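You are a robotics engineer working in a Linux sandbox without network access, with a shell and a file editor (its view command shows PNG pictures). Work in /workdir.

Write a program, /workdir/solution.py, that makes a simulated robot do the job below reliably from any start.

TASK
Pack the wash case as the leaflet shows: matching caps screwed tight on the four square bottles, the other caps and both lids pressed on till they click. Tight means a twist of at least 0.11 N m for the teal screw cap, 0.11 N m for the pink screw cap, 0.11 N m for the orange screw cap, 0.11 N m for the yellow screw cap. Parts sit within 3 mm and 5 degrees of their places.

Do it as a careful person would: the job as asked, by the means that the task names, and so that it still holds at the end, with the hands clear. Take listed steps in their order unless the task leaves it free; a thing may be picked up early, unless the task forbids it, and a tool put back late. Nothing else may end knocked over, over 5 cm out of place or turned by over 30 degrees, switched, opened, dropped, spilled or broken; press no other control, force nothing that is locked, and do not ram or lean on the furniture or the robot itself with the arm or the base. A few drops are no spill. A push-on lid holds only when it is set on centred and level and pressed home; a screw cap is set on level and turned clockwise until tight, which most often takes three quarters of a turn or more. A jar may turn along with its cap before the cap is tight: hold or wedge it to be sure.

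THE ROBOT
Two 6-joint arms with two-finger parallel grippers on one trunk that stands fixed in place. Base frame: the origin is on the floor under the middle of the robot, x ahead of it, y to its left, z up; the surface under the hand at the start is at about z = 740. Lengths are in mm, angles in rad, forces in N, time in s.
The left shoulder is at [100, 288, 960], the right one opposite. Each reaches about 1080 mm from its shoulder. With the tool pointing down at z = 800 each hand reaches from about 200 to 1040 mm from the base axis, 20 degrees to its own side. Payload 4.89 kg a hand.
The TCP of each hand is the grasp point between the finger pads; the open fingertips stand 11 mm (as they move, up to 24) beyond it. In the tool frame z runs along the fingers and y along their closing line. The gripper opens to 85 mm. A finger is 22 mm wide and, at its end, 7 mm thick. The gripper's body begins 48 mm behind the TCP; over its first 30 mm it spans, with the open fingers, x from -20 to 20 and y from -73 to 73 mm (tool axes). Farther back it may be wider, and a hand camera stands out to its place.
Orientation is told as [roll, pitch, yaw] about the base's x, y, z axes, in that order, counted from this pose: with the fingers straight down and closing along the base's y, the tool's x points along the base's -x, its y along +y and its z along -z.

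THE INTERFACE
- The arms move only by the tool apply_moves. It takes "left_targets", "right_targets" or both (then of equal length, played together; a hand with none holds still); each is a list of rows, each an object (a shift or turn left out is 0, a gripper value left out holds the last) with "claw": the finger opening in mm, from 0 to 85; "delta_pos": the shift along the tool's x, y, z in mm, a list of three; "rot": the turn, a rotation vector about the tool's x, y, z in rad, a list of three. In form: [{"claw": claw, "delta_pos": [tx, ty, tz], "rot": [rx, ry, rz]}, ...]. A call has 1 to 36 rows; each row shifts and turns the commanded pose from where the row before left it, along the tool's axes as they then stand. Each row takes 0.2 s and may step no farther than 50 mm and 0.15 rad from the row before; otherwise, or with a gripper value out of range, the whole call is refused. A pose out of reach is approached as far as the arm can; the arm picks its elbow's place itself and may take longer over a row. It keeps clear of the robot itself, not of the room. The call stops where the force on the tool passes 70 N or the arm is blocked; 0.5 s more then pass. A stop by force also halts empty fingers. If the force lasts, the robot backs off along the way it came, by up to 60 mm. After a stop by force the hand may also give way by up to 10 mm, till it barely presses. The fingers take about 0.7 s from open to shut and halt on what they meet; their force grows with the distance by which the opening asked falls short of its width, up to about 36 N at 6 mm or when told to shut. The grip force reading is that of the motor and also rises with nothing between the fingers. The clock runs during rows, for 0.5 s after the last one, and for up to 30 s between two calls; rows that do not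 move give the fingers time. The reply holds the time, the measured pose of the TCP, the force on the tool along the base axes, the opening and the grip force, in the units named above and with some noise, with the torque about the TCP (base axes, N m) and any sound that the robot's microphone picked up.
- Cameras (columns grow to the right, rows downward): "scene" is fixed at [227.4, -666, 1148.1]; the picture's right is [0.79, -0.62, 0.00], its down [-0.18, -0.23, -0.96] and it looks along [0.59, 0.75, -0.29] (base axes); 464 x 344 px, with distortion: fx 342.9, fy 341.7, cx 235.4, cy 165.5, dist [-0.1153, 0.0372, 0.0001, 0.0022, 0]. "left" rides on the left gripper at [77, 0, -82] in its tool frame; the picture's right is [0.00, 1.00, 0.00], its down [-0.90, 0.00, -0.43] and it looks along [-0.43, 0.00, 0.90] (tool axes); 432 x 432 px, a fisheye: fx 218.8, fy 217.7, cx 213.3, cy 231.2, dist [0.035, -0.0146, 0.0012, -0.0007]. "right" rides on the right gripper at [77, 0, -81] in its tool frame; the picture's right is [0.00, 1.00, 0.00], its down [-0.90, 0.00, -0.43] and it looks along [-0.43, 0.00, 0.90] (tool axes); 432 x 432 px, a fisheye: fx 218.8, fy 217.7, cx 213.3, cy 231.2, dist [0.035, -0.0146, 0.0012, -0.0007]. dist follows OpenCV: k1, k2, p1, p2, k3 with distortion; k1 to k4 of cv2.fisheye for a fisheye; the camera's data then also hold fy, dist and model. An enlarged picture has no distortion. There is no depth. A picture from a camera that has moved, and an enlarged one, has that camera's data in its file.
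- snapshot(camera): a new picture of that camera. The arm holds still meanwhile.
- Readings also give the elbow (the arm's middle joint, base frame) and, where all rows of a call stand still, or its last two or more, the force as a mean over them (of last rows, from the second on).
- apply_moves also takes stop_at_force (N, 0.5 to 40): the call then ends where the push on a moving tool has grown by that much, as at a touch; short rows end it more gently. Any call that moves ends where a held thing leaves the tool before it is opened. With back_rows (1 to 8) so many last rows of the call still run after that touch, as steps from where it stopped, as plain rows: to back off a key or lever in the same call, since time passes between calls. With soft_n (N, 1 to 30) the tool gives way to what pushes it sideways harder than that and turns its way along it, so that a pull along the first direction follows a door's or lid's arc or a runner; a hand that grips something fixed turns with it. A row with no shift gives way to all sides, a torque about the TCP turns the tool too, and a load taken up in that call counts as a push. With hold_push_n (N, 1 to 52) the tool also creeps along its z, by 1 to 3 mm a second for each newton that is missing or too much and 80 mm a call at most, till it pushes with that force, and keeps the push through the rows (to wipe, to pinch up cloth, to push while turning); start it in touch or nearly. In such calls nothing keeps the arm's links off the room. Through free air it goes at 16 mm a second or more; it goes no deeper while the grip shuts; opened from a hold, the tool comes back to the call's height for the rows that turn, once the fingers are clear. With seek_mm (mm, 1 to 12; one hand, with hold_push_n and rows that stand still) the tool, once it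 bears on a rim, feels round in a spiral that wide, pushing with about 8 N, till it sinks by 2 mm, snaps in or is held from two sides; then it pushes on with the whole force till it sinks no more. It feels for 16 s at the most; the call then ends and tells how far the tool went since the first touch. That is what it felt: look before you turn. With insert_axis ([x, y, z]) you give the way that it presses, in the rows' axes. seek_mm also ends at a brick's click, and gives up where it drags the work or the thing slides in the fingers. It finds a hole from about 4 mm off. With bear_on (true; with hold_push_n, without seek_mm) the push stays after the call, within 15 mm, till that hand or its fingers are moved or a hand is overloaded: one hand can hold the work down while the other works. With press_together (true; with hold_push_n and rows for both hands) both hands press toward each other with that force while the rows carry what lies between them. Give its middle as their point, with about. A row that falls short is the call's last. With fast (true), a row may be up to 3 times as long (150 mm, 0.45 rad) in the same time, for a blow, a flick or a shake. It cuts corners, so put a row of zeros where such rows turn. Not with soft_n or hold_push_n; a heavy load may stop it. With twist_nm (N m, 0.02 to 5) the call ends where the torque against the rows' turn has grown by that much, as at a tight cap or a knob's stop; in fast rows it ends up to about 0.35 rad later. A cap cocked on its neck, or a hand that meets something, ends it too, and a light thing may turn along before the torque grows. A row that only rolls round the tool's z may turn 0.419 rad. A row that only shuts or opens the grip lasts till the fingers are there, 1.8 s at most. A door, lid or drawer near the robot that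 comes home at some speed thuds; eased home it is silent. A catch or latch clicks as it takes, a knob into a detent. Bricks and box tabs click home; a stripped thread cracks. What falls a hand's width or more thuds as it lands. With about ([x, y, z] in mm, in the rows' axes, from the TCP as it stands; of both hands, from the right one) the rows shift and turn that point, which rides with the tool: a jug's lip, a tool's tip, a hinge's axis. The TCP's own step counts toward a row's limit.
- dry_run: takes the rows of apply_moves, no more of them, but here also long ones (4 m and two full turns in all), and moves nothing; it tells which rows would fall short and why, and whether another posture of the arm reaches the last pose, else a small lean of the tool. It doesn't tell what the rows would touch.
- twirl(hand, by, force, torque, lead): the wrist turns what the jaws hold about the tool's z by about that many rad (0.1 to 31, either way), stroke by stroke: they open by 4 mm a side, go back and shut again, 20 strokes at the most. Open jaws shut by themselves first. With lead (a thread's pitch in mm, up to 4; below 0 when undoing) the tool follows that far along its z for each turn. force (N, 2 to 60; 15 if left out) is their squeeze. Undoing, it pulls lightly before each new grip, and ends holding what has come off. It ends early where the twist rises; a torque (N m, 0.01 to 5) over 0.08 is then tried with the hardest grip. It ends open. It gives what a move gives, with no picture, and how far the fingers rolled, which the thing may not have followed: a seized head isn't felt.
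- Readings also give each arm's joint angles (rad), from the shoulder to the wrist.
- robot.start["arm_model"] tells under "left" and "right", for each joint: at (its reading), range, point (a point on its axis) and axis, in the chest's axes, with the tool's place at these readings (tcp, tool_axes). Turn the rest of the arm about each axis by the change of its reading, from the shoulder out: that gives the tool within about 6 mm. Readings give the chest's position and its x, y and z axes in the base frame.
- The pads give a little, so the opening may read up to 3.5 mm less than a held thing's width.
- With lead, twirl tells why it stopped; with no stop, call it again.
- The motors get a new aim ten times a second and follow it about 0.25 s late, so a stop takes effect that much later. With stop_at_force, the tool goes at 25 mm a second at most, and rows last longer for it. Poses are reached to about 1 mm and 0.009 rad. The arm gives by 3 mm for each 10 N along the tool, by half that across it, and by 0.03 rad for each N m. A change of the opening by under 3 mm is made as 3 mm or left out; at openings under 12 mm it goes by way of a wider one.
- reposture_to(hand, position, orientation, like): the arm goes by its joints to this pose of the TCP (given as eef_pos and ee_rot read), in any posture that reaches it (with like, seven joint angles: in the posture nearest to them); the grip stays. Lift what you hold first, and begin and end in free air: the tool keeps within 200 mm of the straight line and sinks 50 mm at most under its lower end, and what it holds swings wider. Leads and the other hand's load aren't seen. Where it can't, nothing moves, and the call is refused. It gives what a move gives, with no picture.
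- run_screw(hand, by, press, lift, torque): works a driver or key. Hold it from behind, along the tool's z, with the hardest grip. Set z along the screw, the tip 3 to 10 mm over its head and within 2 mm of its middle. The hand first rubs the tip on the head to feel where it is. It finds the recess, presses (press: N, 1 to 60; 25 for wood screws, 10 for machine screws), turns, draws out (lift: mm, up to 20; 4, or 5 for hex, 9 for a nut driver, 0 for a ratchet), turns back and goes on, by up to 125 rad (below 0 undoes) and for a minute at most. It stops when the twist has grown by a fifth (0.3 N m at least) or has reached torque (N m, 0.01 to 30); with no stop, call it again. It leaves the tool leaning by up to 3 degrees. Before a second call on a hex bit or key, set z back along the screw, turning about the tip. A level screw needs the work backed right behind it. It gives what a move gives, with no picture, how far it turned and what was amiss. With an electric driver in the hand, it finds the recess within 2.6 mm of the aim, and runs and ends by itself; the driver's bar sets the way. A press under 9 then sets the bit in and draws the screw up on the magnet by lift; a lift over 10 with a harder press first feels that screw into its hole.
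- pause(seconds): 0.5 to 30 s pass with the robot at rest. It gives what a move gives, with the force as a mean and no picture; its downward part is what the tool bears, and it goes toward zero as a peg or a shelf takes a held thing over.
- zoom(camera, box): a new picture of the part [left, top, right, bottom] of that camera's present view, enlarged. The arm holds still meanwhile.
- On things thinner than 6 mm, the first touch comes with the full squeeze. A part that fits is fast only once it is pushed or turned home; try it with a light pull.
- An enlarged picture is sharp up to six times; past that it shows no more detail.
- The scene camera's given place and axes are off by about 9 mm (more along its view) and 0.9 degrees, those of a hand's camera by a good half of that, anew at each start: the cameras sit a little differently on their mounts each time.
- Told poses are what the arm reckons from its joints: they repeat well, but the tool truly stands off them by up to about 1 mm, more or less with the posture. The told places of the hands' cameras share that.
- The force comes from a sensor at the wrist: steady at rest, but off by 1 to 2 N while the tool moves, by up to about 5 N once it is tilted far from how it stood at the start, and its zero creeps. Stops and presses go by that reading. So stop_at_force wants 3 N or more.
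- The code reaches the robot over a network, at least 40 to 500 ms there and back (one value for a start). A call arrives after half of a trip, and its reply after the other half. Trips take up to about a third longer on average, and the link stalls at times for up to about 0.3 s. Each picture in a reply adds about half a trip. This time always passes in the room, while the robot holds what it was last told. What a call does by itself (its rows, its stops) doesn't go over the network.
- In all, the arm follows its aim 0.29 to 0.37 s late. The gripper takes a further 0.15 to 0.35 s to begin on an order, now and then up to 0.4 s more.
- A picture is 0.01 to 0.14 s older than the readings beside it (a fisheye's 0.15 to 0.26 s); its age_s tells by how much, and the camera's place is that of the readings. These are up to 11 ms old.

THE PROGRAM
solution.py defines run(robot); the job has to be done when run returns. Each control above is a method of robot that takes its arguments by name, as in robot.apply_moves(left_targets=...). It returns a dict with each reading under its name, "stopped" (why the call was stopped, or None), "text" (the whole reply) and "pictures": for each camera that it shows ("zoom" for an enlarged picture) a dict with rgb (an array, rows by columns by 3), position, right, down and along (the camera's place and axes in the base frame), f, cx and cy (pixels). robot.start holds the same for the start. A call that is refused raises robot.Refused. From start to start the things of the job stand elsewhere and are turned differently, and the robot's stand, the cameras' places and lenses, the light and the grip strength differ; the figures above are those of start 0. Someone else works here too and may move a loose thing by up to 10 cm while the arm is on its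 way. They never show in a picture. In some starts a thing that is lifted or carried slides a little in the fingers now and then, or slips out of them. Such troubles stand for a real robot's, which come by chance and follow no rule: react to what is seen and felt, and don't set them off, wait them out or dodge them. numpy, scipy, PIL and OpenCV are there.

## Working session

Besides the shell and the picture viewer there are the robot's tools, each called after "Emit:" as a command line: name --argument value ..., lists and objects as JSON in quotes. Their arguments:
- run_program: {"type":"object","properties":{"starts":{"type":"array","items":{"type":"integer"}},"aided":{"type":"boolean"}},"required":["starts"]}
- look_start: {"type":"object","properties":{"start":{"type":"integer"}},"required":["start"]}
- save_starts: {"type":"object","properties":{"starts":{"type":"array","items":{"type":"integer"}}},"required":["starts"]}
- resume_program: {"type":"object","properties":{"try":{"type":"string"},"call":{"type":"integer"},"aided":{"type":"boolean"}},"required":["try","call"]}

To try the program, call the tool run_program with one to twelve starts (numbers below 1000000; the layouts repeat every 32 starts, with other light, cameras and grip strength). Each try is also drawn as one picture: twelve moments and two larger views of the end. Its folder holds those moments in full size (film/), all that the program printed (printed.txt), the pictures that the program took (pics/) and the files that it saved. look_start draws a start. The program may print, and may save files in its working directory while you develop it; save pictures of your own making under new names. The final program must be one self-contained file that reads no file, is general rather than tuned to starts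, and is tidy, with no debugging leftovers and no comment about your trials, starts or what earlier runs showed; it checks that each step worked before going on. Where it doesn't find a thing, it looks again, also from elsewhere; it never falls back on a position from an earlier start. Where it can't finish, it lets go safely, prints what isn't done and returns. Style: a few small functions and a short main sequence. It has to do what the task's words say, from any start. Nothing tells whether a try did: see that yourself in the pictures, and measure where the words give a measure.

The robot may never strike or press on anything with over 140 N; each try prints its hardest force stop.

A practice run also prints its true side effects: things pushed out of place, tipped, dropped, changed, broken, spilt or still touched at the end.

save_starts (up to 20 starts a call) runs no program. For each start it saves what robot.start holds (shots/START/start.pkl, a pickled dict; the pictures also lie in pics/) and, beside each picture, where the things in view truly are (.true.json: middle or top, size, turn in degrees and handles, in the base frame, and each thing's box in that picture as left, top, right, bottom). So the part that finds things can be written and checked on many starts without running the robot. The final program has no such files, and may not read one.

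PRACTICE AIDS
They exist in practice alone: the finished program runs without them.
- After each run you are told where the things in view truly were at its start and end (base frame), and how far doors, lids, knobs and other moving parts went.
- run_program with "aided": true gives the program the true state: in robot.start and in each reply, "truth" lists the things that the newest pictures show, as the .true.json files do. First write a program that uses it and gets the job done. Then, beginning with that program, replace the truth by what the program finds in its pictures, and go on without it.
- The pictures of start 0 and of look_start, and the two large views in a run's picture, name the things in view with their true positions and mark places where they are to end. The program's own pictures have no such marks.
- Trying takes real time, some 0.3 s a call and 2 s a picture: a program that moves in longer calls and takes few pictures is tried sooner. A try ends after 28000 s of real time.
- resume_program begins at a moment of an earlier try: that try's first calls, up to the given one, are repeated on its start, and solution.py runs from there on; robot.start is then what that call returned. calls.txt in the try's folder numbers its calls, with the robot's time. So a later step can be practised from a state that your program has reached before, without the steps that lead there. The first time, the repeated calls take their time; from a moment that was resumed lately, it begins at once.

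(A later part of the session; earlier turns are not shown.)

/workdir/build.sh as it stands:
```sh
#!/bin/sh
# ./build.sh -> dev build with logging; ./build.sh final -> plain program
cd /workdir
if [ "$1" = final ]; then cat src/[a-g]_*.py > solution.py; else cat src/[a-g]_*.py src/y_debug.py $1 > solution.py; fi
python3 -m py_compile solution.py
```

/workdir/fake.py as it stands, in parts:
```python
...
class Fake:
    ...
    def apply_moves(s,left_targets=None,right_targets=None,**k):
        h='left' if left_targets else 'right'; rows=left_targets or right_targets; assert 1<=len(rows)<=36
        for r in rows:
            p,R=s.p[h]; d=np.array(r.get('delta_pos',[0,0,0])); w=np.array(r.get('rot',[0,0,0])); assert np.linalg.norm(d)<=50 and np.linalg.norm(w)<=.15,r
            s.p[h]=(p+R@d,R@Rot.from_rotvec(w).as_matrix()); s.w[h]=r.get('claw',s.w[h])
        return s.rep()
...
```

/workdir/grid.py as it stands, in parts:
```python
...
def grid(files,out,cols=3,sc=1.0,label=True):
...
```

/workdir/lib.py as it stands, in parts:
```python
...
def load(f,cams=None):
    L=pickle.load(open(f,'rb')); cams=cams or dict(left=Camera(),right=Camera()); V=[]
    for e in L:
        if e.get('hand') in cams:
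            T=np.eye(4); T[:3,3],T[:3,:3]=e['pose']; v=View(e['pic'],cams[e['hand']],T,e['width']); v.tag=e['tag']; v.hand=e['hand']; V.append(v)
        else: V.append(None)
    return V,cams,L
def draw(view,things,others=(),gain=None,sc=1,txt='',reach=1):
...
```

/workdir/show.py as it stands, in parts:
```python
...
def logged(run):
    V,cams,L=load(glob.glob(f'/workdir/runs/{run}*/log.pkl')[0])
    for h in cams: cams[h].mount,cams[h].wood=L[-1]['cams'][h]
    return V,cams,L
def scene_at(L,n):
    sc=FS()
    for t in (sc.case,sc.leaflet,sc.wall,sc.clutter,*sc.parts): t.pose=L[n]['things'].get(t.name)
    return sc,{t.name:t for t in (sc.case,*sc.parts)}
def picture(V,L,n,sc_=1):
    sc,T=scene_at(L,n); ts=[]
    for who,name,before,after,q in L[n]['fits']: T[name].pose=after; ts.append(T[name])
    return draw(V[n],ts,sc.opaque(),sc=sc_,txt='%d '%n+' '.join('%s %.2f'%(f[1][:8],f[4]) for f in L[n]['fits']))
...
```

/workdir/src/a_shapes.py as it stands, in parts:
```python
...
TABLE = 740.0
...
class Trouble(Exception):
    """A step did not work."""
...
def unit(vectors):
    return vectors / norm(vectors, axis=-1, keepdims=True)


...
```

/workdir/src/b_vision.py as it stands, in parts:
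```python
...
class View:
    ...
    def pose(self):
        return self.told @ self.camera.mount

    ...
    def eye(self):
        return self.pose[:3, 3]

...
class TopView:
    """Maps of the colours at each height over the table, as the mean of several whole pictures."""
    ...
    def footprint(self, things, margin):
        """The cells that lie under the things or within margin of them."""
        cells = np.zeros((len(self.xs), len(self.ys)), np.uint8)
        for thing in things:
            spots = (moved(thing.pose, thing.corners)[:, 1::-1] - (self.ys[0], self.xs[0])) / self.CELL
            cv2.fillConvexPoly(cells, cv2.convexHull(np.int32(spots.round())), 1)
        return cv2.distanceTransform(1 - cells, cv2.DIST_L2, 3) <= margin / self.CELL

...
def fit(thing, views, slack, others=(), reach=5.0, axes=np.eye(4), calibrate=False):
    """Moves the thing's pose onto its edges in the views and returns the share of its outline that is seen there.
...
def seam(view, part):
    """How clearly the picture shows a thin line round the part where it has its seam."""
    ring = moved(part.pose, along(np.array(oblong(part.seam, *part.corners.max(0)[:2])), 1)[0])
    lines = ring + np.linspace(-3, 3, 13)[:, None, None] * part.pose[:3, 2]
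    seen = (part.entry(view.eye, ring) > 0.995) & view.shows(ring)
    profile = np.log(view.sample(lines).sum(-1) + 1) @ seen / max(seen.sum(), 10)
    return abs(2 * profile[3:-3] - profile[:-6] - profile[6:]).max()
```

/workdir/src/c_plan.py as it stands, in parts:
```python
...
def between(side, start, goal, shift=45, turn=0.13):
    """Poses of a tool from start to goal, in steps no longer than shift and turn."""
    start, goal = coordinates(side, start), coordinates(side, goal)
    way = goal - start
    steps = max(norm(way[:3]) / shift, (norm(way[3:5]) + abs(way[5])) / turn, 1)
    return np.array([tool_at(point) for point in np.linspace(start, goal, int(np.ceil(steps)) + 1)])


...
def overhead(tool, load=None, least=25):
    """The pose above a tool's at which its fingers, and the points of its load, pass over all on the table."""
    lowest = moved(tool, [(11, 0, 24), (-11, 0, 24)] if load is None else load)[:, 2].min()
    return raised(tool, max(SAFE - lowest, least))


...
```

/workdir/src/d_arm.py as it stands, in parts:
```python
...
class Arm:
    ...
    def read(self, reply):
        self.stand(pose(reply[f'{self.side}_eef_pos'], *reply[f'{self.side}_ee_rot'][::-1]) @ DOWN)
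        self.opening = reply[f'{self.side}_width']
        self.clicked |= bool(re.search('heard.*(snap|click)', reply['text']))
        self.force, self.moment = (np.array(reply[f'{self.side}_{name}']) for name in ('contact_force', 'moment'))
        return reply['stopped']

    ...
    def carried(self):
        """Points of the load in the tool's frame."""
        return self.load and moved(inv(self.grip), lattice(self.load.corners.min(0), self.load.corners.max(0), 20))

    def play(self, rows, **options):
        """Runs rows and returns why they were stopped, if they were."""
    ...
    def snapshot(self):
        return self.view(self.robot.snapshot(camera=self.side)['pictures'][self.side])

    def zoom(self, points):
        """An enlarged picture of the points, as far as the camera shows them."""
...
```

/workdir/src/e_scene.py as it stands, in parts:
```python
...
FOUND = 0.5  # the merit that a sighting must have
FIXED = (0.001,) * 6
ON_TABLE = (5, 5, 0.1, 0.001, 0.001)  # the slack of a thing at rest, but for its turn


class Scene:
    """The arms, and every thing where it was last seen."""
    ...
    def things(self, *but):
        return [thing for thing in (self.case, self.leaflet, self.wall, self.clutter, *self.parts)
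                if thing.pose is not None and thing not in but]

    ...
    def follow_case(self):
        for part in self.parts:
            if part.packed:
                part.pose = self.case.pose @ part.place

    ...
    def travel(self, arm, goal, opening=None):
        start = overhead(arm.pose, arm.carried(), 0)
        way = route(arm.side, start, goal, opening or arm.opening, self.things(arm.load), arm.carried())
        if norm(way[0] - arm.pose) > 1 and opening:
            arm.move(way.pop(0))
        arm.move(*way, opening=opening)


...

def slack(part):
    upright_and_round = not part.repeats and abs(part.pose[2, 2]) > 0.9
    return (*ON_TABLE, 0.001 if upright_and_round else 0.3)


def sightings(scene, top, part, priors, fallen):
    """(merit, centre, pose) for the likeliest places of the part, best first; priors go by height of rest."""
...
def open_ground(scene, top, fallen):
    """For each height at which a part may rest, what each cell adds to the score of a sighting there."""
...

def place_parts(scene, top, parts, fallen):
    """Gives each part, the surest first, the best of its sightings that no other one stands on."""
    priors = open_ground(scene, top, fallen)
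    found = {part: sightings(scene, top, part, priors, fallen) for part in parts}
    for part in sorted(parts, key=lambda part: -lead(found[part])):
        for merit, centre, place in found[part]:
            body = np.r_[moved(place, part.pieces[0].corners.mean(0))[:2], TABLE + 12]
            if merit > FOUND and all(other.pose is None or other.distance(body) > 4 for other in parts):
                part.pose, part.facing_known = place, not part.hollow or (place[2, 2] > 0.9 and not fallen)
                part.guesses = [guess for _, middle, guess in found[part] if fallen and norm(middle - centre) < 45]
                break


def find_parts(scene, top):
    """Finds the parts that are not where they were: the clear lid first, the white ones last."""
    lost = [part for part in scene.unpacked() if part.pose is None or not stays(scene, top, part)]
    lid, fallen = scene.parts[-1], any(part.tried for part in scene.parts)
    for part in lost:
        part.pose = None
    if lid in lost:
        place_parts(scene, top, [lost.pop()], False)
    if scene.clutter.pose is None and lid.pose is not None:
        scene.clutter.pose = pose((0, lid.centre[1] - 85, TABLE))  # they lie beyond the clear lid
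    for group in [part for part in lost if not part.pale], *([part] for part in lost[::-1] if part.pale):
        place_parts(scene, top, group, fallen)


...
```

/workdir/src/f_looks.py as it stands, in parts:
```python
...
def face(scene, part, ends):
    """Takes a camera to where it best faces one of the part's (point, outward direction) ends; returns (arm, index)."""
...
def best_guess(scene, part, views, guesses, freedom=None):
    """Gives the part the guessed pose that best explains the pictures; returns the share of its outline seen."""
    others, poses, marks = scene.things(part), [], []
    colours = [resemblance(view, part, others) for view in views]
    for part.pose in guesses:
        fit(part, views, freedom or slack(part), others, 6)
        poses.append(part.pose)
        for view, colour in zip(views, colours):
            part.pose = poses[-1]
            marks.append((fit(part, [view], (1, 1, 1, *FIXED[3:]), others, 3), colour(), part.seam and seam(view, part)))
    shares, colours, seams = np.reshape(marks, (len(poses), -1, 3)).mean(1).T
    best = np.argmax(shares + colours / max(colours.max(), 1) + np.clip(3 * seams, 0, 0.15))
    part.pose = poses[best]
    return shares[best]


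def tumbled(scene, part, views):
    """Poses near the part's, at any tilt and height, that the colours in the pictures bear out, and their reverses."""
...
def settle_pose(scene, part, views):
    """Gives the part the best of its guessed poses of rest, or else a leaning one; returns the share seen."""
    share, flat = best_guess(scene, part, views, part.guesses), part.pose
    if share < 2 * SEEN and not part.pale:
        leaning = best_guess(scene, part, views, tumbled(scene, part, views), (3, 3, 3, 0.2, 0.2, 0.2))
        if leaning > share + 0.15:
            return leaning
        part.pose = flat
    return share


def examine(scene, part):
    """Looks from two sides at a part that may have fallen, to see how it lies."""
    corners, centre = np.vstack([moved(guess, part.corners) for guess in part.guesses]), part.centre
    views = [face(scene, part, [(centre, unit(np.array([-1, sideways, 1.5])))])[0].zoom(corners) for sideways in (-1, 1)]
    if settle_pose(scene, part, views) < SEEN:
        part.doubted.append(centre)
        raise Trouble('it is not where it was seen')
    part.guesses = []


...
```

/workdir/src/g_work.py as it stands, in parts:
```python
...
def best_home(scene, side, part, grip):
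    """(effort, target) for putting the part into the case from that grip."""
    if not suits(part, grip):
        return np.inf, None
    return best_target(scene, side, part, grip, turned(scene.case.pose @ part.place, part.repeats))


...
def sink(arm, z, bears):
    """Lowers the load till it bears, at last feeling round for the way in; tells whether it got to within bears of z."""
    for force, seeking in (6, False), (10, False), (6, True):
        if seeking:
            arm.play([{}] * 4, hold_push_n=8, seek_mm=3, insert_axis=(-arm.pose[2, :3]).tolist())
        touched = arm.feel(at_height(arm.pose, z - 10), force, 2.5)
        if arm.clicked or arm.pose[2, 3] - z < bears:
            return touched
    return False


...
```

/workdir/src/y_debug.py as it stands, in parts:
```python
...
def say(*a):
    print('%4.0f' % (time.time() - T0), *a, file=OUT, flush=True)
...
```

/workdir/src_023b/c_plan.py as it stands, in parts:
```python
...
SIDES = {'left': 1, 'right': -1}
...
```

```bash
cd /workdir && python3 - <<'E'
def sub(p,a,b):
    s=open(p).read(); assert s.count(a)==1,(p,a,s.count(a)); open(p,'w').write(s.replace(a,b))
sub('src/f_looks.py',"""            marks.append((fit(part, [view], (1, 1, 1, *FIXED[3:]), others, 3), colour(), part.seam and seam(view, part)))
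""","""            share = fit(part, [view], (1, 1, 1, *FIXED[3:]), others, 3)
            marks.append((share, colour(), seam(view, part) if part.seam else 0))
""")
sub('src/f_looks.py',"""    views = [face(scene, part, [(centre, unit(np.array([-1, sideways, 1.5])))])[0].zoom(corners) for sideways in (-1, 1)]
""","""    views = [face(scene, part, [(centre, unit(np.array([-1, y, 1.5])))])[0].zoom(corners) for y in (-1, 1)]
""")
sub('src/g_work.py','''"""Lowers the load till it bears, at last feeling round for the way in; tells whether it got to within bears of z."""''','''"""Lowers the load till it bears, at last feeling for the way in; tells whether it got to within bears of z."""''')
E
grep -A40 '== pack clear lid' runs/024_start132/log.txt | cut -c1-170 | head -24; tail -50 runs/024_start132/calls.txt | cut -c1-150; cat e9.py
```

```text
1153 == pack clear lid
1153  - choose_grip clear lid
1153    grip right 9 [  0.     0.   119.78] fingers [ 0.  0. -1.] yaw [-0.    0.   -0.03] axis [0. 0. 1.]
1158    FIT look_at clear lid #141 q=0.96 d [-1.01  0.52  0.01] deg [-0.   -0.    0.16] at [ 748.3 -317.6  798.3]
1160    FIT look_at clear lid #142 q=0.96 d [-0.14  0.27  0.01] deg [ 0.   -0.    0.02] at [ 748.2 -317.3  798.3]
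1164    FIT look_at_grip clear lid #143 q=0.95 d [-0.18 -0.57 -0.  ] deg [ 0.    0.   -0.06] at [ 748.  -317.8  798.3]
1170    FIT look_in_hand clear lid #144 q=0.97 d [ 0. -0.  0.] deg [-0.  0. -0.] at [677.2 -66.4 918.7]
1170    FIT look_in_hand clear lid #144 q=0.96 d [-0.11 -0.05  0.63] deg [-0.    0.34 -0.  ] at [677.3 -66.5 918.1]
1170    FIT look_at_case wash case #144 q=0.56 d [-0.75 -2.25 -0.  ] deg [-0.  -0.  -0.2] at [675.3 -68.6 753.8]
1172    FIT look_in_hand clear lid #145 q=0.97 d [ 0. -0.  0.] deg [-0.02 -0.   -0.01] at [675.5 -68.5 920. ]
1172    FIT look_in_hand clear lid #145 q=0.97 d [ 0.   -0.08  0.29] deg [-0.    0.13 -0.  ] at [675.5 -68.6 919.7]
1173    FIT look_at_case wash case #145 q=0.50 d [-0.9   0.16 -0.  ] deg [ 0.    0.   -0.06] at [674.4 -68.5 753.8]
1186    sink>feel t=1144.0 r [675.2 -68.2 879.8] w 16.0 F [-0.8  0.5  0.7] Mz 0.0 | stopped in row 36 (right hand): the force on the tool changed by as much as was asked;
1189    press>push t=1145.3 r [675.  -68.1 879.4] w 16.0 F [-1.6  0.8  3.3] Mz 0.01 | 
1191    press>push t=1146.6 r [675.  -67.9 879.1] w 16.0 F [-3.5  2.2  7.8] Mz 0.01 | 
1194    press>push t=1147.9 r [675.1 -67.8 879. ] w 16.0 F [-4.3  1.6 12.3] Mz 0.02 | 
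1197    press>push t=1149.2 r [675.1 -67.8 878.9] w 16.0 F [-5.1  1.3 16.4] Mz 0.01 | 
1200    press>push t=1150.5 r [675.3 -67.7 878.9] w 16.0 F [-5.9  0.4 20.3] Mz 0.01 | 
1202    press>push t=1151.8 r [675.4 -67.7 878.7] w 16.0 F [-6.5  0.  24.4] Mz 0.03 | 
1205    press>push t=1153.1 r [674.5 -67.5 877.8] w 16.0 F [-10.1  -0.6  27.4] Mz 0.01 | heard: snap
1210    press>push t=1155.4 r [674.5 -67.5 877.8] w 16.0 F [-1.7  2.5  2.2] Mz 0.04 | 
1213  - let_go
1216 END
467 1081.5 s apply_moves
468 1081.6 s zoom
469 1084.0 s apply_moves
470 1087.1 s apply_moves
471 1087.2 s zoom
472 1089.3 s apply_moves
473 1089.4 s zoom
474 1091.1 s apply_moves
475 1092.5 s apply_moves
476 1095.2 s apply_moves
477 1097.1 s apply_moves
478 1098.4 s apply_moves
479 1099.7 s apply_moves
480 1101.0 s apply_moves
481 1102.3 s apply_moves
482 1103.6 s apply_moves
483 1105.9 s apply_moves
484 1107.7 s apply_moves
485 1109.2 s apply_moves
486 1110.5 s apply_moves
487 1114.3 s apply_moves
488 1117.4 s apply_moves
489 1117.5 s zoom
490 1119.5 s apply_moves
491 1120.8 s apply_moves
492 1121.0 s zoom
493 1122.8 s apply_moves
494 1124.5 s apply_moves
495 1125.8 s apply_moves
496 1125.9 s zoom
497 1128.3 s apply_moves
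498 1131.2 s apply_moves
499 1131.3 s zoom
500 1132.8 s apply_moves
501 1133.0 s zoom
502 1134.7 s apply_moves
503 1136.2 s apply_moves
504 1144.0 s apply_moves
505 1145.3 s apply_moves
506 1146.6 s apply_moves
507 1147.9 s apply_moves
508 1149.2 s apply_moves
509 1150.5 s apply_moves
510 1151.8 s apply_moves
511 1153.1 s apply_moves
512 1155.4 s apply_moves
513 1157.2 s apply_moves
514 1158.5 s apply_moves
515 1159.8 s apply_moves
516 1163.3 s apply_moves
import os
START = int(os.getcwd().split('start')[-1]) if 'start' in os.getcwd() else 0
say('cwd', os.getcwd())
_push = push
def push(arm):
    if arm.opening > 10 and not arm.clicked and FORCE_TIPS:
        say('   (grip press skipped)'); arm.play([{}] * 8, hold_push_n=4); return arm.clicked
    return _push(arm)
_run2 = run
def run(robot):
    global FORCE_TIPS
    FORCE_TIPS = int(robot.start['pictures']['scene']['rgb'].astype(int).sum()) % 2 == 0
    say('FORCE_TIPS', FORCE_TIPS)
    _run2(robot)
```

View /workdir/runs/024_start132/film.png

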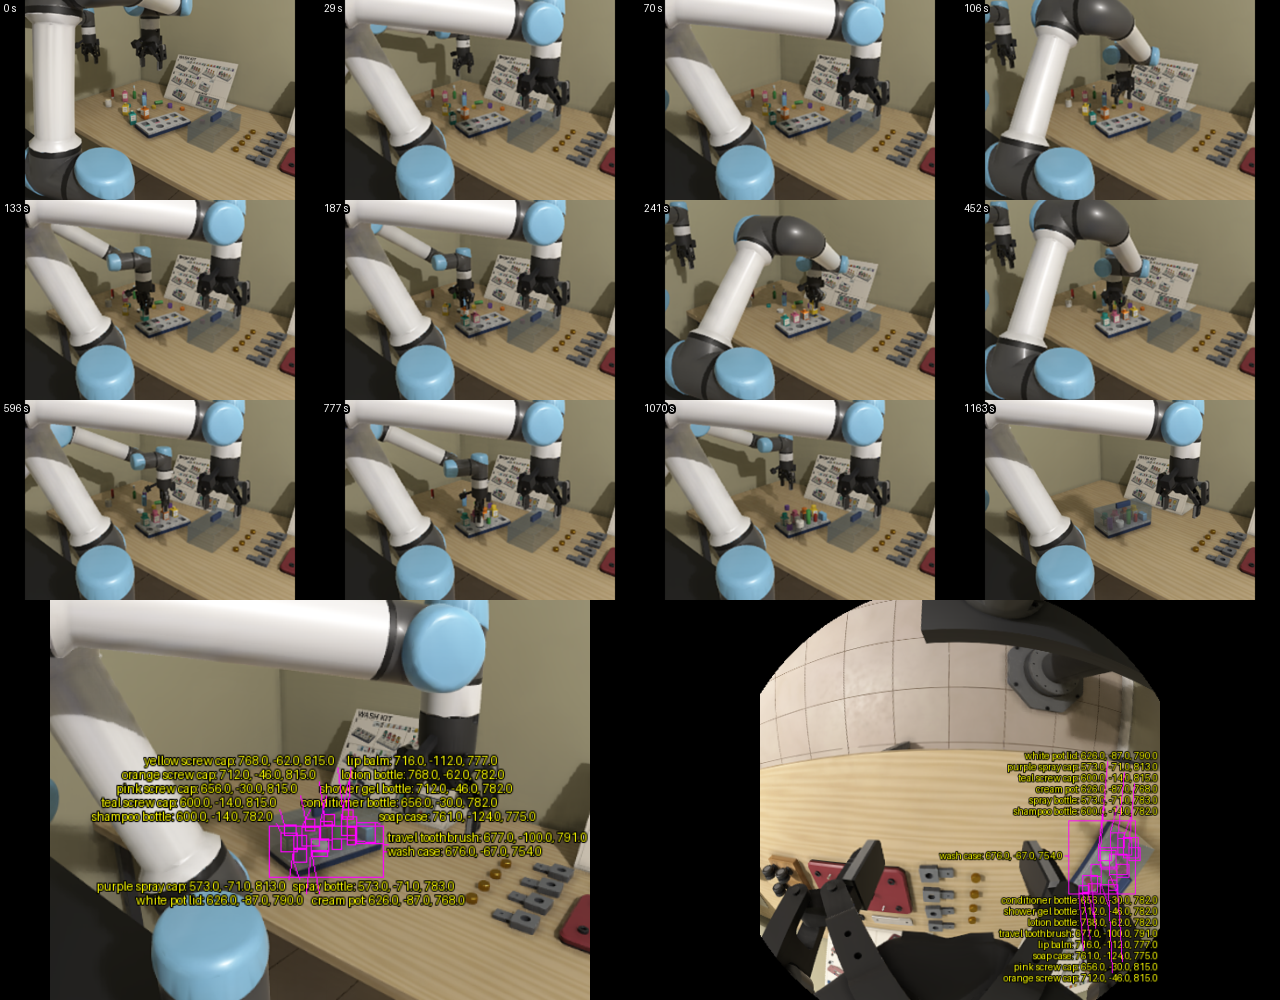

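```bash
cd /workdir && cat > e11.py <<'E'
# dev only: resumes a logged try at a later part and drops the clear lid
RESUME, FIRST, SHARES = '/workdir/runs/024_start132/log.pkl', 16, [0, 0.35, 0.6, 0.8, 1.0]
_init2 = Scene.__init__
def _restored(self, robot):
    L = pickle.load(open(RESUME, 'rb'))
    robot.start.setdefault('pictures', {})
    for side in SIDES: robot.start['pictures'].update(robot.snapshot(camera=side)['pictures'])
    _init2(self, robot)
    e = next(e for e in L if e['tag'] == self.parts[FIRST].name)
    for t in (self.case, self.leaflet, self.wall, self.clutter, *self.parts): t.pose = e['things'].get(t.name)
    for s, a in self.arms.items(): (a.camera.mount, a.camera.wood), a.camera.calibrated = L[-1]['cams'][s], True
    for p in self.parts[:FIRST]: p.packed, p.tried = True, [np.eye(4)]
    self.follow_case()
Scene.__init__ = _restored
_bring_over = bring_over
def bring_over(scene, arm):
    part = arm.load
    if SHARES and part is scene.parts[-1]:
        share = SHARES.pop(0)
        cost, target = best_home(scene, arm.side, part, arm.grip)
        if share:
            tools = between(arm.side, arm.pose, overhead(target @ arm.grip, arm.carried()), 10)
            scene.travel(arm, tools[int(share * (len(tools) - 1))])
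        say('   DROP', part.name, 'share %.2f' % share, 'at', part.centre, 'case', scene.case.centre)
        arm.load = None
        arm.robot.apply_moves(**{f'{arm.side}_targets': [{'claw': 85.0}]}); arm.play([{}] * 5)
        import PIL.Image; PIL.Image.fromarray(arm.robot.snapshot(camera='scene')['pictures']['scene']['rgb']).save('drop%d.png' % len(SHARES))
        raise Trouble('dropped on purpose')
    return _bring_over(scene, arm)
MOST_TROUBLES = 8
E
./build.sh e11.py
```

```text
(no output)
```

Emit:
resume_program --try "024_start132" --call 486

```text
start 132: the program ran to its end; ended at 1565 s after 273 calls; force stops 0; side effects: none; picture: runs/025_start132/film.png
truly, at the start (base frame, mm): wash case middle [677.0, -67.0, 754.0], turned -16.0 degrees; shampoo bottle middle [599.0, 73.0, 776.0], turned 153.0 degrees; conditioner bottle middle [790.0, 338.0, 776.0], turned -42.0 degrees; shower gel bottle middle [686.0, 68.0, 776.0], turned 83.0 degrees; lotion bottle middle [652.0, 180.0, 776.0], turned 125.0 degrees; spray bottle middle [879.0, 254.0, 777.0], turned 132.0 degrees; cream pot middle [665.0, 350.0, 762.0], turned -57.0 degrees; travel toothbrush middle [857.0, 323.0, 785.0], turned -104.0 degrees; lip balm middle [770.0, 437.0, 771.0], turned 157.0 degrees; soap case middle [819.0, 201.0, 769.0], turned 140.0 degrees; teal screw cap middle [738.0, 251.0, 749.0], turned -166.0 degrees; pink screw cap middle [834.0, -199.0, 749.0], turned 173.0 degrees; orange screw cap middle [903.0, -23.0, 749.0], turned 61.0 degrees; yellow screw cap middle [817.0, 121.0, 749.0], turned -175.0 degrees; purple spray cap middle [888.0, 56.0, 753.0], turned -148.0 degrees; white pot lid middle [732.0, 148.0, 747.0], turned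 -150.0 degrees
truly, at the end (base frame, mm): wash case middle [675.0, -67.0, 754.0], turned -16.0 degrees; shampoo bottle middle [600.0, -14.0, 782.0], turned 162.0 degrees; conditioner bottle middle [656.0, -30.0, 782.0], turned -18.0 degrees; shower gel bottle middle [712.0, -46.0, 782.0], turned 72.0 degrees; lotion bottle middle [767.0, -61.0, 782.0], turned 75.0 degrees; spray bottle middle [572.0, -71.0, 783.0], turned 157.0 degrees; cream pot middle [626.0, -87.0, 768.0], turned -115.0 degrees; travel toothbrush middle [676.0, -99.0, 791.0], turned -162.0 degrees; lip balm middle [716.0, -112.0, 777.0], turned -99.0 degrees; soap case middle [761.0, -124.0, 775.0], turned -16.0 degrees; teal screw cap middle [600.0, -14.0, 815.0], turned 165.0 degrees; pink screw cap middle [656.0, -30.0, 815.0], turned -101.0 degrees; orange screw cap middle [712.0, -46.0, 815.0], turned -163.0 degrees; yellow screw cap middle [767.0, -61.0, 815.0], turned 95.0 degrees; purple spray cap middle [572.0, -71.0, 813.0], turned 58.0 degrees; white pot lid middle [626.0, -87.0, 790.0], turned -122.0 degrees
clear lid: dropped on purpose
clear lid: dropped on purpose
clear lid: dropped on purpose
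clear lid: something is in the way
clear lid: something is in the way
clear lid: something is in the way
clear lid: something is in the way
clear lid: something is in the way
Not done: clear lid
```

```bash
cd /workdir && cut -c1-190 runs/025_start132/log.txt | grep -v mounts | head -70; python3 - <<'E'
import cv2,numpy as np,glob
fs=sorted(glob.glob('runs/025_start132/drop*.png'))[::-1]
ims=[cv2.resize(cv2.imread(f)[130:300,140:440],None,fx=1.4,fy=1.4) for f in fs]
cv2.imwrite('v/a.png',np.hstack(ims))
E
```

```text
 878  - let_go
 878 == survey
 908    FIT find_case wash case #3 q=0.71 d [-0.88 -0.74 -0.01] deg [ 0.   -0.   -0.94] at [675.1 -68.7 753.9]
 909    found [('clear lid', [749, -318, 798])] case [675.12 -68.74 753.94]
 909 == pack clear lid
 909  - choose_grip clear lid
 909    grip right 9 [  0.     0.   119.78] fingers [ 0.  0. -1.] yaw [-0.   -0.   -0.03] axis [-0.  0.  1.]
 915    FIT look_at clear lid #10 q=0.95 d [-1.23  0.71  0.01] deg [ 0.   -0.    0.26] at [ 748.  -317.3  798.3]
 917    FIT look_at clear lid #11 q=0.93 d [-0.15  0.05  0.01] deg [0.   0.   0.03] at [ 747.9 -317.3  798.3]
 921    FIT look_at_grip clear lid #12 q=0.94 d [ 0.37 -0.39 -0.  ] deg [ 0.    0.   -0.05] at [ 748.2 -317.2  798.3]
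 923    DROP clear lid share 0.00 at [ 747.75 -317.96  918.29] case [675.12 -68.74 753.94]
 925 !! TROUBLE clear lid dropped on purpose
 925  - let_go
 925 == survey
 949    FIT find_case wash case #16 q=0.72 d [-0.83 -0.56 -0.01] deg [ 0.   -0.   -0.96] at [675.2 -68.6 753.9]
 951    FIT agreement clear lid #16 q=0.02 d [-0.12 -0.96  0.  ] deg [ 0.   -0.   -5.44] at [ 747.6 -318.9  918.3]
 951    found [('clear lid', [759, -309, 798])] case [675.17 -68.56 753.94]
 951 == pack clear lid
 951  - choose_grip clear lid
 951    grip right 9 [  0.     0.   119.78] fingers [ 0.  0. -1.] yaw [-0.    0.   -0.04] axis [0. 0. 1.]
 957    FIT look_at clear lid #23 q=0.93 d [-1.3   0.33  0.  ] deg [ 0.    0.   -0.15] at [ 758.  -308.7  798.3]
 959    FIT look_at clear lid #24 q=0.94 d [0.09 0.33 0.01] deg [ 0.   -0.    0.03] at [ 758.1 -308.4  798.3]
 963    FIT look_at_grip clear lid #25 q=0.94 d [ 0.12 -0.43 -0.  ] deg [ 0.    0.   -0.17] at [ 758.2 -308.5  798.3]
 967    DROP clear lid share 0.35 at [ 729.04 -225.53  917.76] case [675.17 -68.56 753.94]
 969 !! TROUBLE clear lid dropped on purpose
 969  - let_go
 969 == survey
 996    FIT find_case wash case #29 q=0.68 d [-0.7  -0.67 -0.01] deg [-0.   -0.   -0.88] at [675.3 -68.7 753.9]
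 998    FIT agreement clear lid #29 q=0.25 d [-0.77 -4.04 -0.  ] deg [ 0.   -0.   -8.92] at [ 728.3 -229.6  917.8]
 998    found [('clear lid', [761, -242, 798])] case [675.3  -68.67 753.94]
 998 == pack clear lid
 998  - choose_grip clear lid
 998    grip right 9 [  0.     0.   119.78] fingers [ 0.  0. -1.] yaw [0.   0.   0.06] axis [ 0. -0.  1.]
1004    FIT look_at clear lid #36 q=0.97 d [-2.57  0.26 -0.  ] deg [ 0.    0.   -0.25] at [ 758.2 -242.2  798.2]
1006    FIT look_at clear lid #37 q=0.96 d [0.83 0.21 0.01] deg [ 0.   -0.    0.07] at [ 759.  -241.9  798.3]
1009    FIT look_at_grip clear lid #38 q=0.97 d [ 0.04 -0.26 -0.  ] deg [ 0.    0.   -0.13] at [ 759.1 -242.4  798.3]
1013    DROP clear lid share 0.60 at [ 708.6  -138.23  918.47] case [675.3  -68.67 753.94]
1016 !! TROUBLE clear lid dropped on purpose
1016  - let_go
1016 == survey
1042    FIT find_case wash case #42 q=0.43 d [-0.88 -8.39 -0.  ] deg [-0.   -0.   -0.65] at [675.1 -68.4 753.9]
1043    FIT agreement clear lid #39 q=0.13 d [-0.05  2.5  -0.  ] deg [-0.    0.   13.91] at [ 708.6 -135.7  918.5]
1044    found [('clear lid', [701, -161, 798])] case [675.12 -68.39 753.95]
1044 == pack clear lid
1044  - choose_grip clear lid
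1044    grip right 9 [  0.     0.   119.78] fingers [ 0.  0. -1.] yaw [ 0.    0.   -0.28] axis [ 0. -0.  1.]
1049    FIT look_at clear lid #49 q=0.31 d [ 7.32 -0.02  0.01] deg [ 0.   -0.    4.38] at [ 708.8 -161.2  798.3]
1053    FIT look_at clear lid #50 q=0.37 d [-0.7   0.74  0.01] deg [ 0.   -0.   -0.06] at [ 708.1 -160.5  798.3]
1056    lower>feel t=1349.0 r [ 708.6 -159.8  873.8] w 24.5 F [ 0.3 -0.7  3.1] Mz -0.01 | stopped in row 2 (right hand): the force on the tool changed by as much as was asked; the commanded 
1056 !! TROUBLE clear lid something is in the way
1056  - let_go
1060 == survey
1083    FIT find_case wash case #54 q=0.42 d [-4.57 -8.45 -0.01] deg [-0.   -0.   -5.73] at [675.4 -68.4 753.9]
1084    FIT agreement clear lid #51 q=0.20 d [-5.77 -1.07  0.  ] deg [ 0.   -0.   -0.18] at [ 702.3 -161.5  798.3]
1084    found [('clear lid', [703, -161, 798])] case [675.43 -68.45 753.94]
1084 == pack clear lid
1084  - choose_grip clear lid
1084    grip right 9 [  0.     0.   119.78] fingers [ 0.  0. -1.] yaw [ 0.   -0.    3.06] axis [-0. -0.  1.]
1091    FIT look_at clear lid #61 q=0.34 d [-1.04  2.2   0.01] deg [-0.   -0.   -2.49] at [ 702.1 -159.   798.3]
1095    FIT look_at clear lid #62 q=0.57 d [ 0.17 -0.02  0.01] deg [-0.    0.   -2.06] at [ 702.2 -159.1  798.3]
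1098    lower>feel t=1402.7 r [ 703.  -158.1  874.1] w 24.5 F [ 0.4 -0.9  3.1] Mz 0.0 | stopped in row 2 (right hand): the force on the tool changed by as much as was asked; the commanded po
1098 !! TROUBLE clear lid something is in the way
1098  - let_go
1102 == survey
1124    FIT find_case wash case #66 q=0.43 d [-0.74 -8.49 -0.  ] deg [-0.   -0.   -5.79] at [675.3 -68.5 753.9]
1125    FIT agreement clear lid #63 q=0.26 d [-0.6  -3.76  0.  ] deg [ 0.  0. -2.] at [ 701.6 -162.8  798.3]
1126    found [('clear lid', [702, -164, 798])] case [675.26 -68.49 753.95]
1126 == pack clear lid
1126  - choose_grip clear lid
1126    grip right 9 [  0.     0.   119.78] fingers [ 0.  0. -1.] yaw [-0.    0.   -0.28] axis [0. 0. 1.]
```

View /workdir/v/a.png

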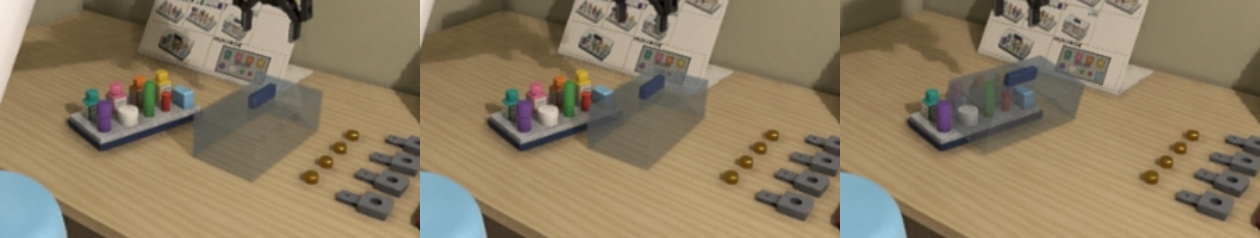

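```bash
cd /workdir && python3 - <<'E'
def sub(p,a,b):
    s=open(p).read(); assert s.count(a)==1,(p,a,s.count(a)); open(p,'w').write(s.replace(a,b))
sub('src/e_scene.py','''def slack(part):
    upright_and_round''','''def slack(part):
    """How far a part may be off the pose in which it was seen; the clear lid leans if it is not on the table."""
    if part.radius > 100 and part.pose[2, 3] > TABLE + 3:
        return LEANING
    upright_and_round''')
sub('src/e_scene.py','''ON_TABLE = (5, 5, 0.1, 0.001, 0.001)  # the slack of a thing at rest, but for its turn
''','''ON_TABLE = (5, 5, 0.1, 0.001, 0.001)  # the slack of a thing at rest, but for its turn
LEANING = (3, 3, 3, 0.2, 0.2, 0.2)
''')
sub('src/f_looks.py',"tumbled(scene, part, views), (3, 3, 3, 0.2, 0.2, 0.2))","tumbled(scene, part, views), LEANING)")
sub('src/e_scene.py','''def place_parts(scene, top, parts, fallen):
    """Gives each part, the surest first, the best of its sightings that no other one stands on."""
    priors = open_ground(scene, top, fallen)
''','''def find_lid(scene, top, lid):
    """The clear lid stands on the table, or leans on the case if it has slipped from the fingers."""
    priors = open_ground(scene, top, False)
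    if lid.tried:
        priors |= dict.fromkeys(range(12, 97, 12), np.where(top.footprint([scene.case], 130), -0.2, -2))
    lid.pose = next((place for merit, _, place in sightings(scene, top, lid, priors, False) if merit > FOUND), None)


def place_parts(scene, top, parts, fallen):
    """Gives each part, the surest first, the best of its sightings that no other one stands on."""
    priors = open_ground(scene, top, fallen)
''')
sub('src/e_scene.py',"place_parts(scene, top, [lost.pop()], False)","find_lid(scene, top, lost.pop())")
E
cat > t41.py <<'E'
from show import *
run=sys.argv[1]; V,cams,L=logged(run)
tags=[e['tag'] for e in L]
ends=[i for i in range(1,len(L)) if tags[i-1]=='survey' and tags[i]!='survey']; ims=[]
for n in ends:
    S=[v for v in V[n-10:n] if v.picture.get('model')=='fisheye']
    sc,T=scene_at(L,n)
    for p in sc.parts[:-1]: p.packed=True
    p=sc.parts[-1]; p.pose=None; p.tried=[np.eye(4)]; t0=time.time()
    find_lid(sc,TopView(S),p)
    if p.pose is None: print(n,None); continue
    print(n,'%.0fs'%(time.time()-t0),p.pose[:3,3],p.pose[:3,2])
    for k,reach in ((n,6),(n+1,3)):
        if V[k] is None or tags[k]=='survey': continue
        q=fit(p,[V[k]],slack(p),sc.things(p),reach); print('    q %.2f'%q,p.pose[:3,3],p.pose[:3,2]); ims.append(draw(V[k],[p],sc.things(p),sc=.6,txt='%d %.2f'%(k,q)))
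grid(ims[4:14],'v/a.png',5)
E
python3 t41.py 025_start132
```

```text
10 3s [ 749.205 -318.069  739.998] [-0.  0.  1.]
    q 0.95 [ 748.01  -317.348  740.006] [-0.  0.  1.]
    q 0.93 [ 747.858 -317.294  740.011] [-0. -0.  1.]
23 3s [ 759.271 -309.04   739.998] [0. 0. 1.]
    q 0.93 [ 757.976 -308.705  740.002] [ 0. -0.  1.]
    q 0.94 [ 758.062 -308.372  740.008] [ 0. -0.  1.]
36 3s [ 760.754 -242.415  739.998] [ 0. -0.  1.]
    q 0.97 [ 758.185 -242.153  739.997] [ 0. -0.  1.]
    q 0.96 [ 759.013 -241.939  740.007] [ 0. -0.  1.]
49 3s [ 701.242 -149.627  757.001] [ 0.044 -0.08   0.996]
    q 0.82 [ 697.413 -159.066  754.451] [ 0.073 -0.006  0.997]
    q 0.78 [ 702.825 -149.517  756.189] [ 0.023 -0.086  0.996]
61 3s [ 701.637 -149.352  756.531] [ 0.043 -0.084  0.996]
    q 0.81 [ 703.529 -144.711  757.857] [ 0.028 -0.13   0.991]
    q 0.55 [ 704.746 -137.525  759.605] [ 0.017 -0.204  0.979]
73 3s [ 702.064 -150.4    756.606] [ 0.042 -0.079  0.996]
    q 0.70 [ 703.193 -136.159  757.174] [ 0.027 -0.214  0.976]
    q 0.71 [ 704.118 -137.431  759.123] [ 0.013 -0.201  0.979]
85 3s [ 702.025 -150.158  756.43 ] [ 0.044 -0.087  0.995]
    q 0.92 [ 706.715 -139.851  759.537] [ 0.005 -0.184  0.983]
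    q 0.91 [ 702.017 -152.456  757.191] [ 0.044 -0.074  0.996]
97 3s [ 701.253 -148.959  756.74 ] [ 0.052 -0.098  0.994]
    q 0.68 [ 703.171 -136.575  756.696] [ 0.031 -0.216  0.976]
    q 0.70 [ 704.609 -138.256  758.779] [ 0.011 -0.197  0.98 ]
```

```bash
cd /workdir && sed -i 's/\[0, 0.35, 0.6, 0.8, 1.0\]/[0.6, 0.72, 0.84, 0.93, 1.0]/; s/^MOST_TROUBLES = 8/MOST_TROUBLES = 10/' e11.py && ./build.sh e11.py
```

```text
(no output)
```

Emit:
resume_program --try "024_start132" --call 486

```text
start 132: the program ran to its end; ended at 1559 s after 248 calls; force stops 0; side effects: none; picture: runs/026_start132/film.png
truly, at the start (base frame, mm): wash case middle [677.0, -67.0, 754.0], turned -16.0 degrees; shampoo bottle middle [599.0, 73.0, 776.0], turned 153.0 degrees; conditioner bottle middle [790.0, 338.0, 776.0], turned -42.0 degrees; shower gel bottle middle [686.0, 68.0, 776.0], turned 83.0 degrees; lotion bottle middle [652.0, 180.0, 776.0], turned 125.0 degrees; spray bottle middle [879.0, 254.0, 777.0], turned 132.0 degrees; cream pot middle [665.0, 350.0, 762.0], turned -57.0 degrees; travel toothbrush middle [857.0, 323.0, 785.0], turned -104.0 degrees; lip balm middle [770.0, 437.0, 771.0], turned 157.0 degrees; soap case middle [819.0, 201.0, 769.0], turned 140.0 degrees; teal screw cap middle [738.0, 251.0, 749.0], turned -166.0 degrees; pink screw cap middle [834.0, -199.0, 749.0], turned 173.0 degrees; orange screw cap middle [903.0, -23.0, 749.0], turned 61.0 degrees; yellow screw cap middle [817.0, 121.0, 749.0], turned -175.0 degrees; purple spray cap middle [888.0, 56.0, 753.0], turned -148.0 degrees; white pot lid middle [732.0, 148.0, 747.0], turned -150.0 degrees
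truly, at the end (base frame, mm): wash case middle [675.0, -67.0, 754.0], turned -16.0 degrees; shampoo bottle middle [600.0, -14.0, 782.0], turned 162.0 degrees; conditioner bottle middle [656.0, -30.0, 782.0], turned -18.0 degrees; shower gel bottle middle [712.0, -46.0, 782.0], turned 72.0 degrees; lotion bottle middle [767.0, -62.0, 782.0], turned 72.0 degrees; spray bottle middle [573.0, -70.0, 783.0], turned 160.0 degrees; cream pot middle [626.0, -87.0, 768.0], turned -114.0 degrees; travel toothbrush middle [676.0, -100.0, 791.0], turned -162.0 degrees; lip balm middle [716.0, -112.0, 777.0], turned -99.0 degrees; soap case middle [761.0, -124.0, 775.0], turned -16.0 degrees; teal screw cap middle [600.0, -14.0, 815.0], turned 164.0 degrees; pink screw cap middle [656.0, -30.0, 815.0], turned -101.0 degrees; orange screw cap middle [712.0, -46.0, 815.0], turned -163.0 degrees; yellow screw cap middle [767.0, -62.0, 815.0], turned 92.0 degrees; purple spray cap middle [573.0, -70.0, 813.0], turned 61.0 degrees; white pot lid middle [626.0, -87.0, 790.0], turned -121.0 degrees
clear lid: dropped on purpose
clear lid: it is not to be seen
clear lid: it is not to be seen
clear lid: it is not where it was seen
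clear lid: it is not to be seen
clear lid: it is not to be seen
clear lid: it is not where it was seen
clear lid: it is not to be seen
clear lid: it is not to be seen
clear lid: it is not where it was seen
Not done: clear lid
```

```bash
cd /workdir && cut -c1-190 runs/026_start132/log.txt | grep -v mounts | sed -n 8,42p; python3 - <<'E'
import cv2,numpy as np,glob,pickle
fs=sorted(glob.glob('runs/026_start132/drop*.png'))[::-1]
ims=[cv2.resize(cv2.imread(f)[130:330,170:370],(432,432)) for f in fs]
L=pickle.load(open('runs/026_start132/log.pkl','rb'))
ims+=[L[k]['pic']['rgb'][:,:,::-1] for k in (13,14)]
cv2.imwrite('v/a.png',np.hstack(ims))
E
```

```text
  34    FIT look_at clear lid #10 q=0.95 d [-1.18  0.57  0.03] deg [-0.   -0.    0.17] at [ 748.3 -317.4  798.3]
  36    FIT look_at clear lid #11 q=0.93 d [-0.02  0.14  0.01] deg [ 0.   -0.    0.05] at [ 748.3 -317.2  798.3]
  40    FIT look_at_grip clear lid #12 q=0.93 d [-0.32 -0.62 -0.01] deg [ 0.    0.   -0.18] at [ 747.9 -318.   798.3]
  44    DROP clear lid share 0.60 at [ 705.77 -169.21  918.24] case [675.11 -68.36 753.94]
  48 !! TROUBLE clear lid dropped on purpose
  48  - let_go
  48 == survey
  73    FIT find_case wash case #16 q=0.69 d [-0.92 -0.58 -0.01] deg [-0.    0.    4.02] at [675.1 -68.6 753.9]
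  75    FIT agreement clear lid #13 q=0.00 d [0. 0. 0.] deg [0. 0. 0.] at [ 705.8 -169.2  918.2]
  77    found [('clear lid', None)] case [675.08 -68.58 753.94]
  77 == pack clear lid
  77 !! TROUBLE clear lid it is not to be seen
  77  - let_go
  77 == survey
 104    FIT find_case wash case #26 q=0.70 d [-0.75 -0.75 -0.02] deg [-0.    0.   -0.96] at [675.3 -68.8 753.9]
 107    found [('clear lid', None)] case [675.25 -68.75 753.93]
 107 == pack clear lid
 107 !! TROUBLE clear lid it is not to be seen
 107  - let_go
 107 == survey
 134    FIT find_case wash case #36 q=0.61 d [-1.17 -0.47 -0.02] deg [-0.    0.   -0.95] at [674.8 -68.5 753.9]
 138    found [('clear lid', [722, -213, 858])] case [674.83 -68.47 753.93]
 138 == pack clear lid
 138  - choose_grip clear lid
 138    grip right 9 [  0.     0.   119.78] fingers [ 0.  0. -1.] yaw [-0.03 -0.01  1.26] axis [-0.01  0.03  1.  ]
 145    FIT look_at clear lid #43 q=0.10 d [ 0.38 -1.19 -0.81] deg [ 4.69  4.51 12.08] at [ 722.5 -213.9  857.1]
 145 !! TROUBLE clear lid it is not where it was seen
 145  - let_go
 145 == survey
 168    FIT find_case wash case #47 q=0.69 d [-0.83 -0.76 -0.02] deg [ 0. -0. -1.] at [675.2 -68.8 753.9]
 171    found [('clear lid', None)] case [675.17 -68.76 753.93]
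 171 == pack clear lid
 171 !! TROUBLE clear lid it is not to be seen
 171  - let_go
 171 == survey
```

View /workdir/v/a.png

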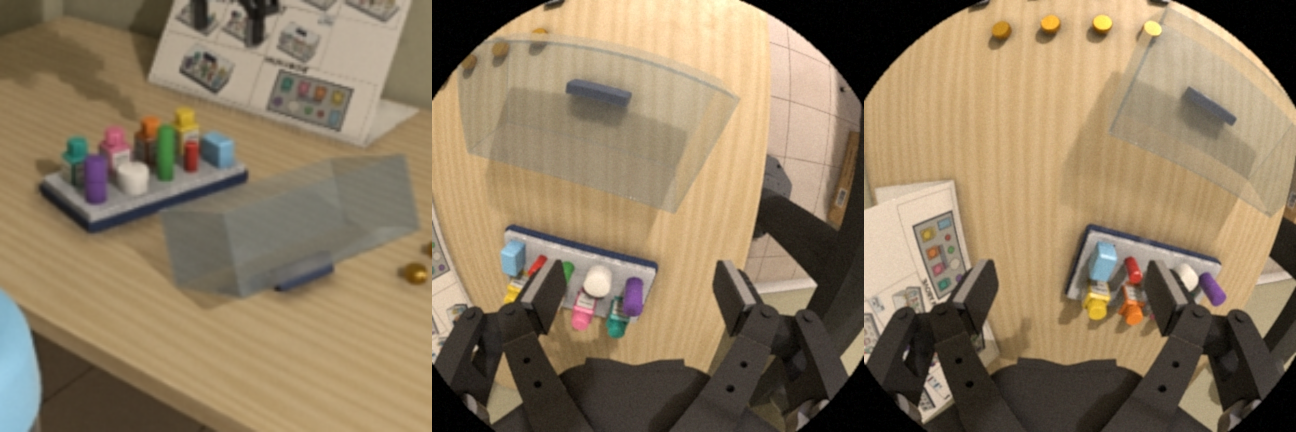

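```bash
cd /workdir && sed -i 's/\[0.6, 0.72, 0.84, 0.93, 1.0\]/[0.8, 0.92, 1.0, 0.7]/; s/^MOST_TROUBLES = 10/MOST_TROUBLES = 7/' e11.py && ./build.sh e11.py
```

```text
(no output)
```

Emit:
resume_program --try "024_start132" --call 486

```text
start 132: the program ran to its end; ended at 1433 s after 182 calls; force stops 0; side effects: none; picture: runs/027_start132/film.png
truly, at the start (base frame, mm): wash case middle [677.0, -67.0, 754.0], turned -16.0 degrees; shampoo bottle middle [599.0, 73.0, 776.0], turned 153.0 degrees; conditioner bottle middle [790.0, 338.0, 776.0], turned -42.0 degrees; shower gel bottle middle [686.0, 68.0, 776.0], turned 83.0 degrees; lotion bottle middle [652.0, 180.0, 776.0], turned 125.0 degrees; spray bottle middle [879.0, 254.0, 777.0], turned 132.0 degrees; cream pot middle [665.0, 350.0, 762.0], turned -57.0 degrees; travel toothbrush middle [857.0, 323.0, 785.0], turned -104.0 degrees; lip balm middle [770.0, 437.0, 771.0], turned 157.0 degrees; soap case middle [819.0, 201.0, 769.0], turned 140.0 degrees; teal screw cap middle [738.0, 251.0, 749.0], turned -166.0 degrees; pink screw cap middle [834.0, -199.0, 749.0], turned 173.0 degrees; orange screw cap middle [903.0, -23.0, 749.0], turned 61.0 degrees; yellow screw cap middle [817.0, 121.0, 749.0], turned -175.0 degrees; purple spray cap middle [888.0, 56.0, 753.0], turned -148.0 degrees; white pot lid middle [732.0, 148.0, 747.0], turned -150.0 degrees
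truly, at the end (base frame, mm): wash case middle [675.0, -67.0, 754.0], turned -16.0 degrees; shampoo bottle middle [600.0, -14.0, 782.0], turned 162.0 degrees; conditioner bottle middle [656.0, -30.0, 782.0], turned -18.0 degrees; shower gel bottle middle [712.0, -46.0, 782.0], turned 72.0 degrees; lotion bottle middle [768.0, -61.0, 782.0], turned 74.0 degrees; spray bottle middle [572.0, -71.0, 783.0], turned 159.0 degrees; cream pot middle [626.0, -87.0, 768.0], turned -114.0 degrees; travel toothbrush middle [676.0, -100.0, 791.0], turned -165.0 degrees; lip balm middle [716.0, -112.0, 777.0], turned -99.0 degrees; soap case middle [761.0, -124.0, 775.0], turned -16.0 degrees; teal screw cap middle [600.0, -14.0, 815.0], turned 164.0 degrees; pink screw cap middle [656.0, -30.0, 815.0], turned -101.0 degrees; orange screw cap middle [712.0, -46.0, 815.0], turned -163.0 degrees; yellow screw cap middle [768.0, -61.0, 815.0], turned 94.0 degrees; purple spray cap middle [572.0, -71.0, 813.0], turned 60.0 degrees; white pot lid middle [626.0, -87.0, 790.0], turned -121.0 degrees
clear lid: dropped on purpose
clear lid: it is not to be seen
clear lid: it is not to be seen
clear lid: it is not where it was seen
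clear lid: it is not to be seen
clear lid: it is not to be seen
clear lid: it is not where it was seen
Not done: clear lid
```

```bash
cd /workdir && cut -c1-190 runs/027_start132/log.txt | grep -v 'mounts\|let_go\|== \|choose_grip\|press>' | sed -n 6,70p; python3 - <<'E'
import cv2,numpy as np,glob,pickle
fs=sorted(glob.glob('runs/027_start132/drop*.png'))[::-1]
ims=[cv2.resize(cv2.imread(f)[130:330,150:350],(320,320)) for f in fs]
cv2.imwrite('v/a.png',np.hstack(ims))
E
```

```text
  37    FIT look_at_grip clear lid #12 q=0.92 d [ 0.07 -0.69 -0.  ] deg [ 0.   0.  -0.1] at [ 748.3 -318.2  798.2]
  41    DROP clear lid share 0.80 at [ 690.74 -124.13  918.17] case [674.9  -68.83 753.94]
  44 !! TROUBLE clear lid dropped on purpose
  68    FIT find_case wash case #16 q=0.70 d [-1.02 -0.78 -0.01] deg [-0.    0.   -0.89] at [675.  -68.8 753.9]
  69    FIT agreement clear lid #13 q=0.00 d [0. 0. 0.] deg [0. 0. 0.] at [ 690.7 -124.1  918.2]
  72    found [('clear lid', None)] case [674.98 -68.78 753.94]
  72 !! TROUBLE clear lid it is not to be seen
  96    FIT find_case wash case #26 q=0.69 d [-0.92 -0.5  -0.02] deg [-0.    0.   -0.97] at [675.1 -68.5 753.9]
  99    found [('clear lid', None)] case [675.08 -68.5  753.93]
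  99 !! TROUBLE clear lid it is not to be seen
 123    FIT find_case wash case #36 q=0.63 d [-1.12 -0.22 -0.02] deg [-0.   -0.   -0.96] at [674.9 -68.2 753.9]
 127    found [('clear lid', [722, -213, 858])] case [674.88 -68.22 753.93]
 127    grip right 9 [  0.     0.   119.78] fingers [ 0.  0. -1.] yaw [-0.03 -0.02  1.27] axis [-0.02  0.03  1.  ]
 133    FIT look_at clear lid #43 q=0.13 d [ 1.71 -3.3  -2.85] deg [ 3.19  5.3  10.96] at [ 723.7 -215.9  855.1]
 133 !! TROUBLE clear lid it is not where it was seen
 153    FIT find_case wash case #47 q=0.70 d [-1.03 -0.53 -0.01] deg [-0.   -0.   -0.93] at [675.  -68.5 753.9]
 156    found [('clear lid', None)] case [674.97 -68.53 753.94]
 156 !! TROUBLE clear lid it is not to be seen
 181    FIT find_case wash case #57 q=0.71 d [ 3.13 -0.39 -0.02] deg [-0.    0.   -0.97] at [675.1 -68.4 753.9]
 184    found [('clear lid', None)] case [675.13 -68.39 753.93]
 184 !! TROUBLE clear lid it is not to be seen
 208    FIT find_case wash case #67 q=0.63 d [-1.15 -0.41 -0.01] deg [-0.   -0.   -0.91] at [674.9 -68.4 753.9]
 212    found [('clear lid', [717, -226, 857])] case [674.85 -68.41 753.94]
 212    grip right 9 [  0.     0.   119.78] fingers [ 0.  0. -1.] yaw [ 0.21 -0.08 -1.86] axis [-0.08 -0.21  0.97]
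 219    FIT look_at clear lid #74 q=0.00 d [0. 0. 0.] deg [0. 0. 0.] at [ 717.1 -225.8  857.1]
 219 !! TROUBLE clear lid it is not where it was seen
 222 END
```

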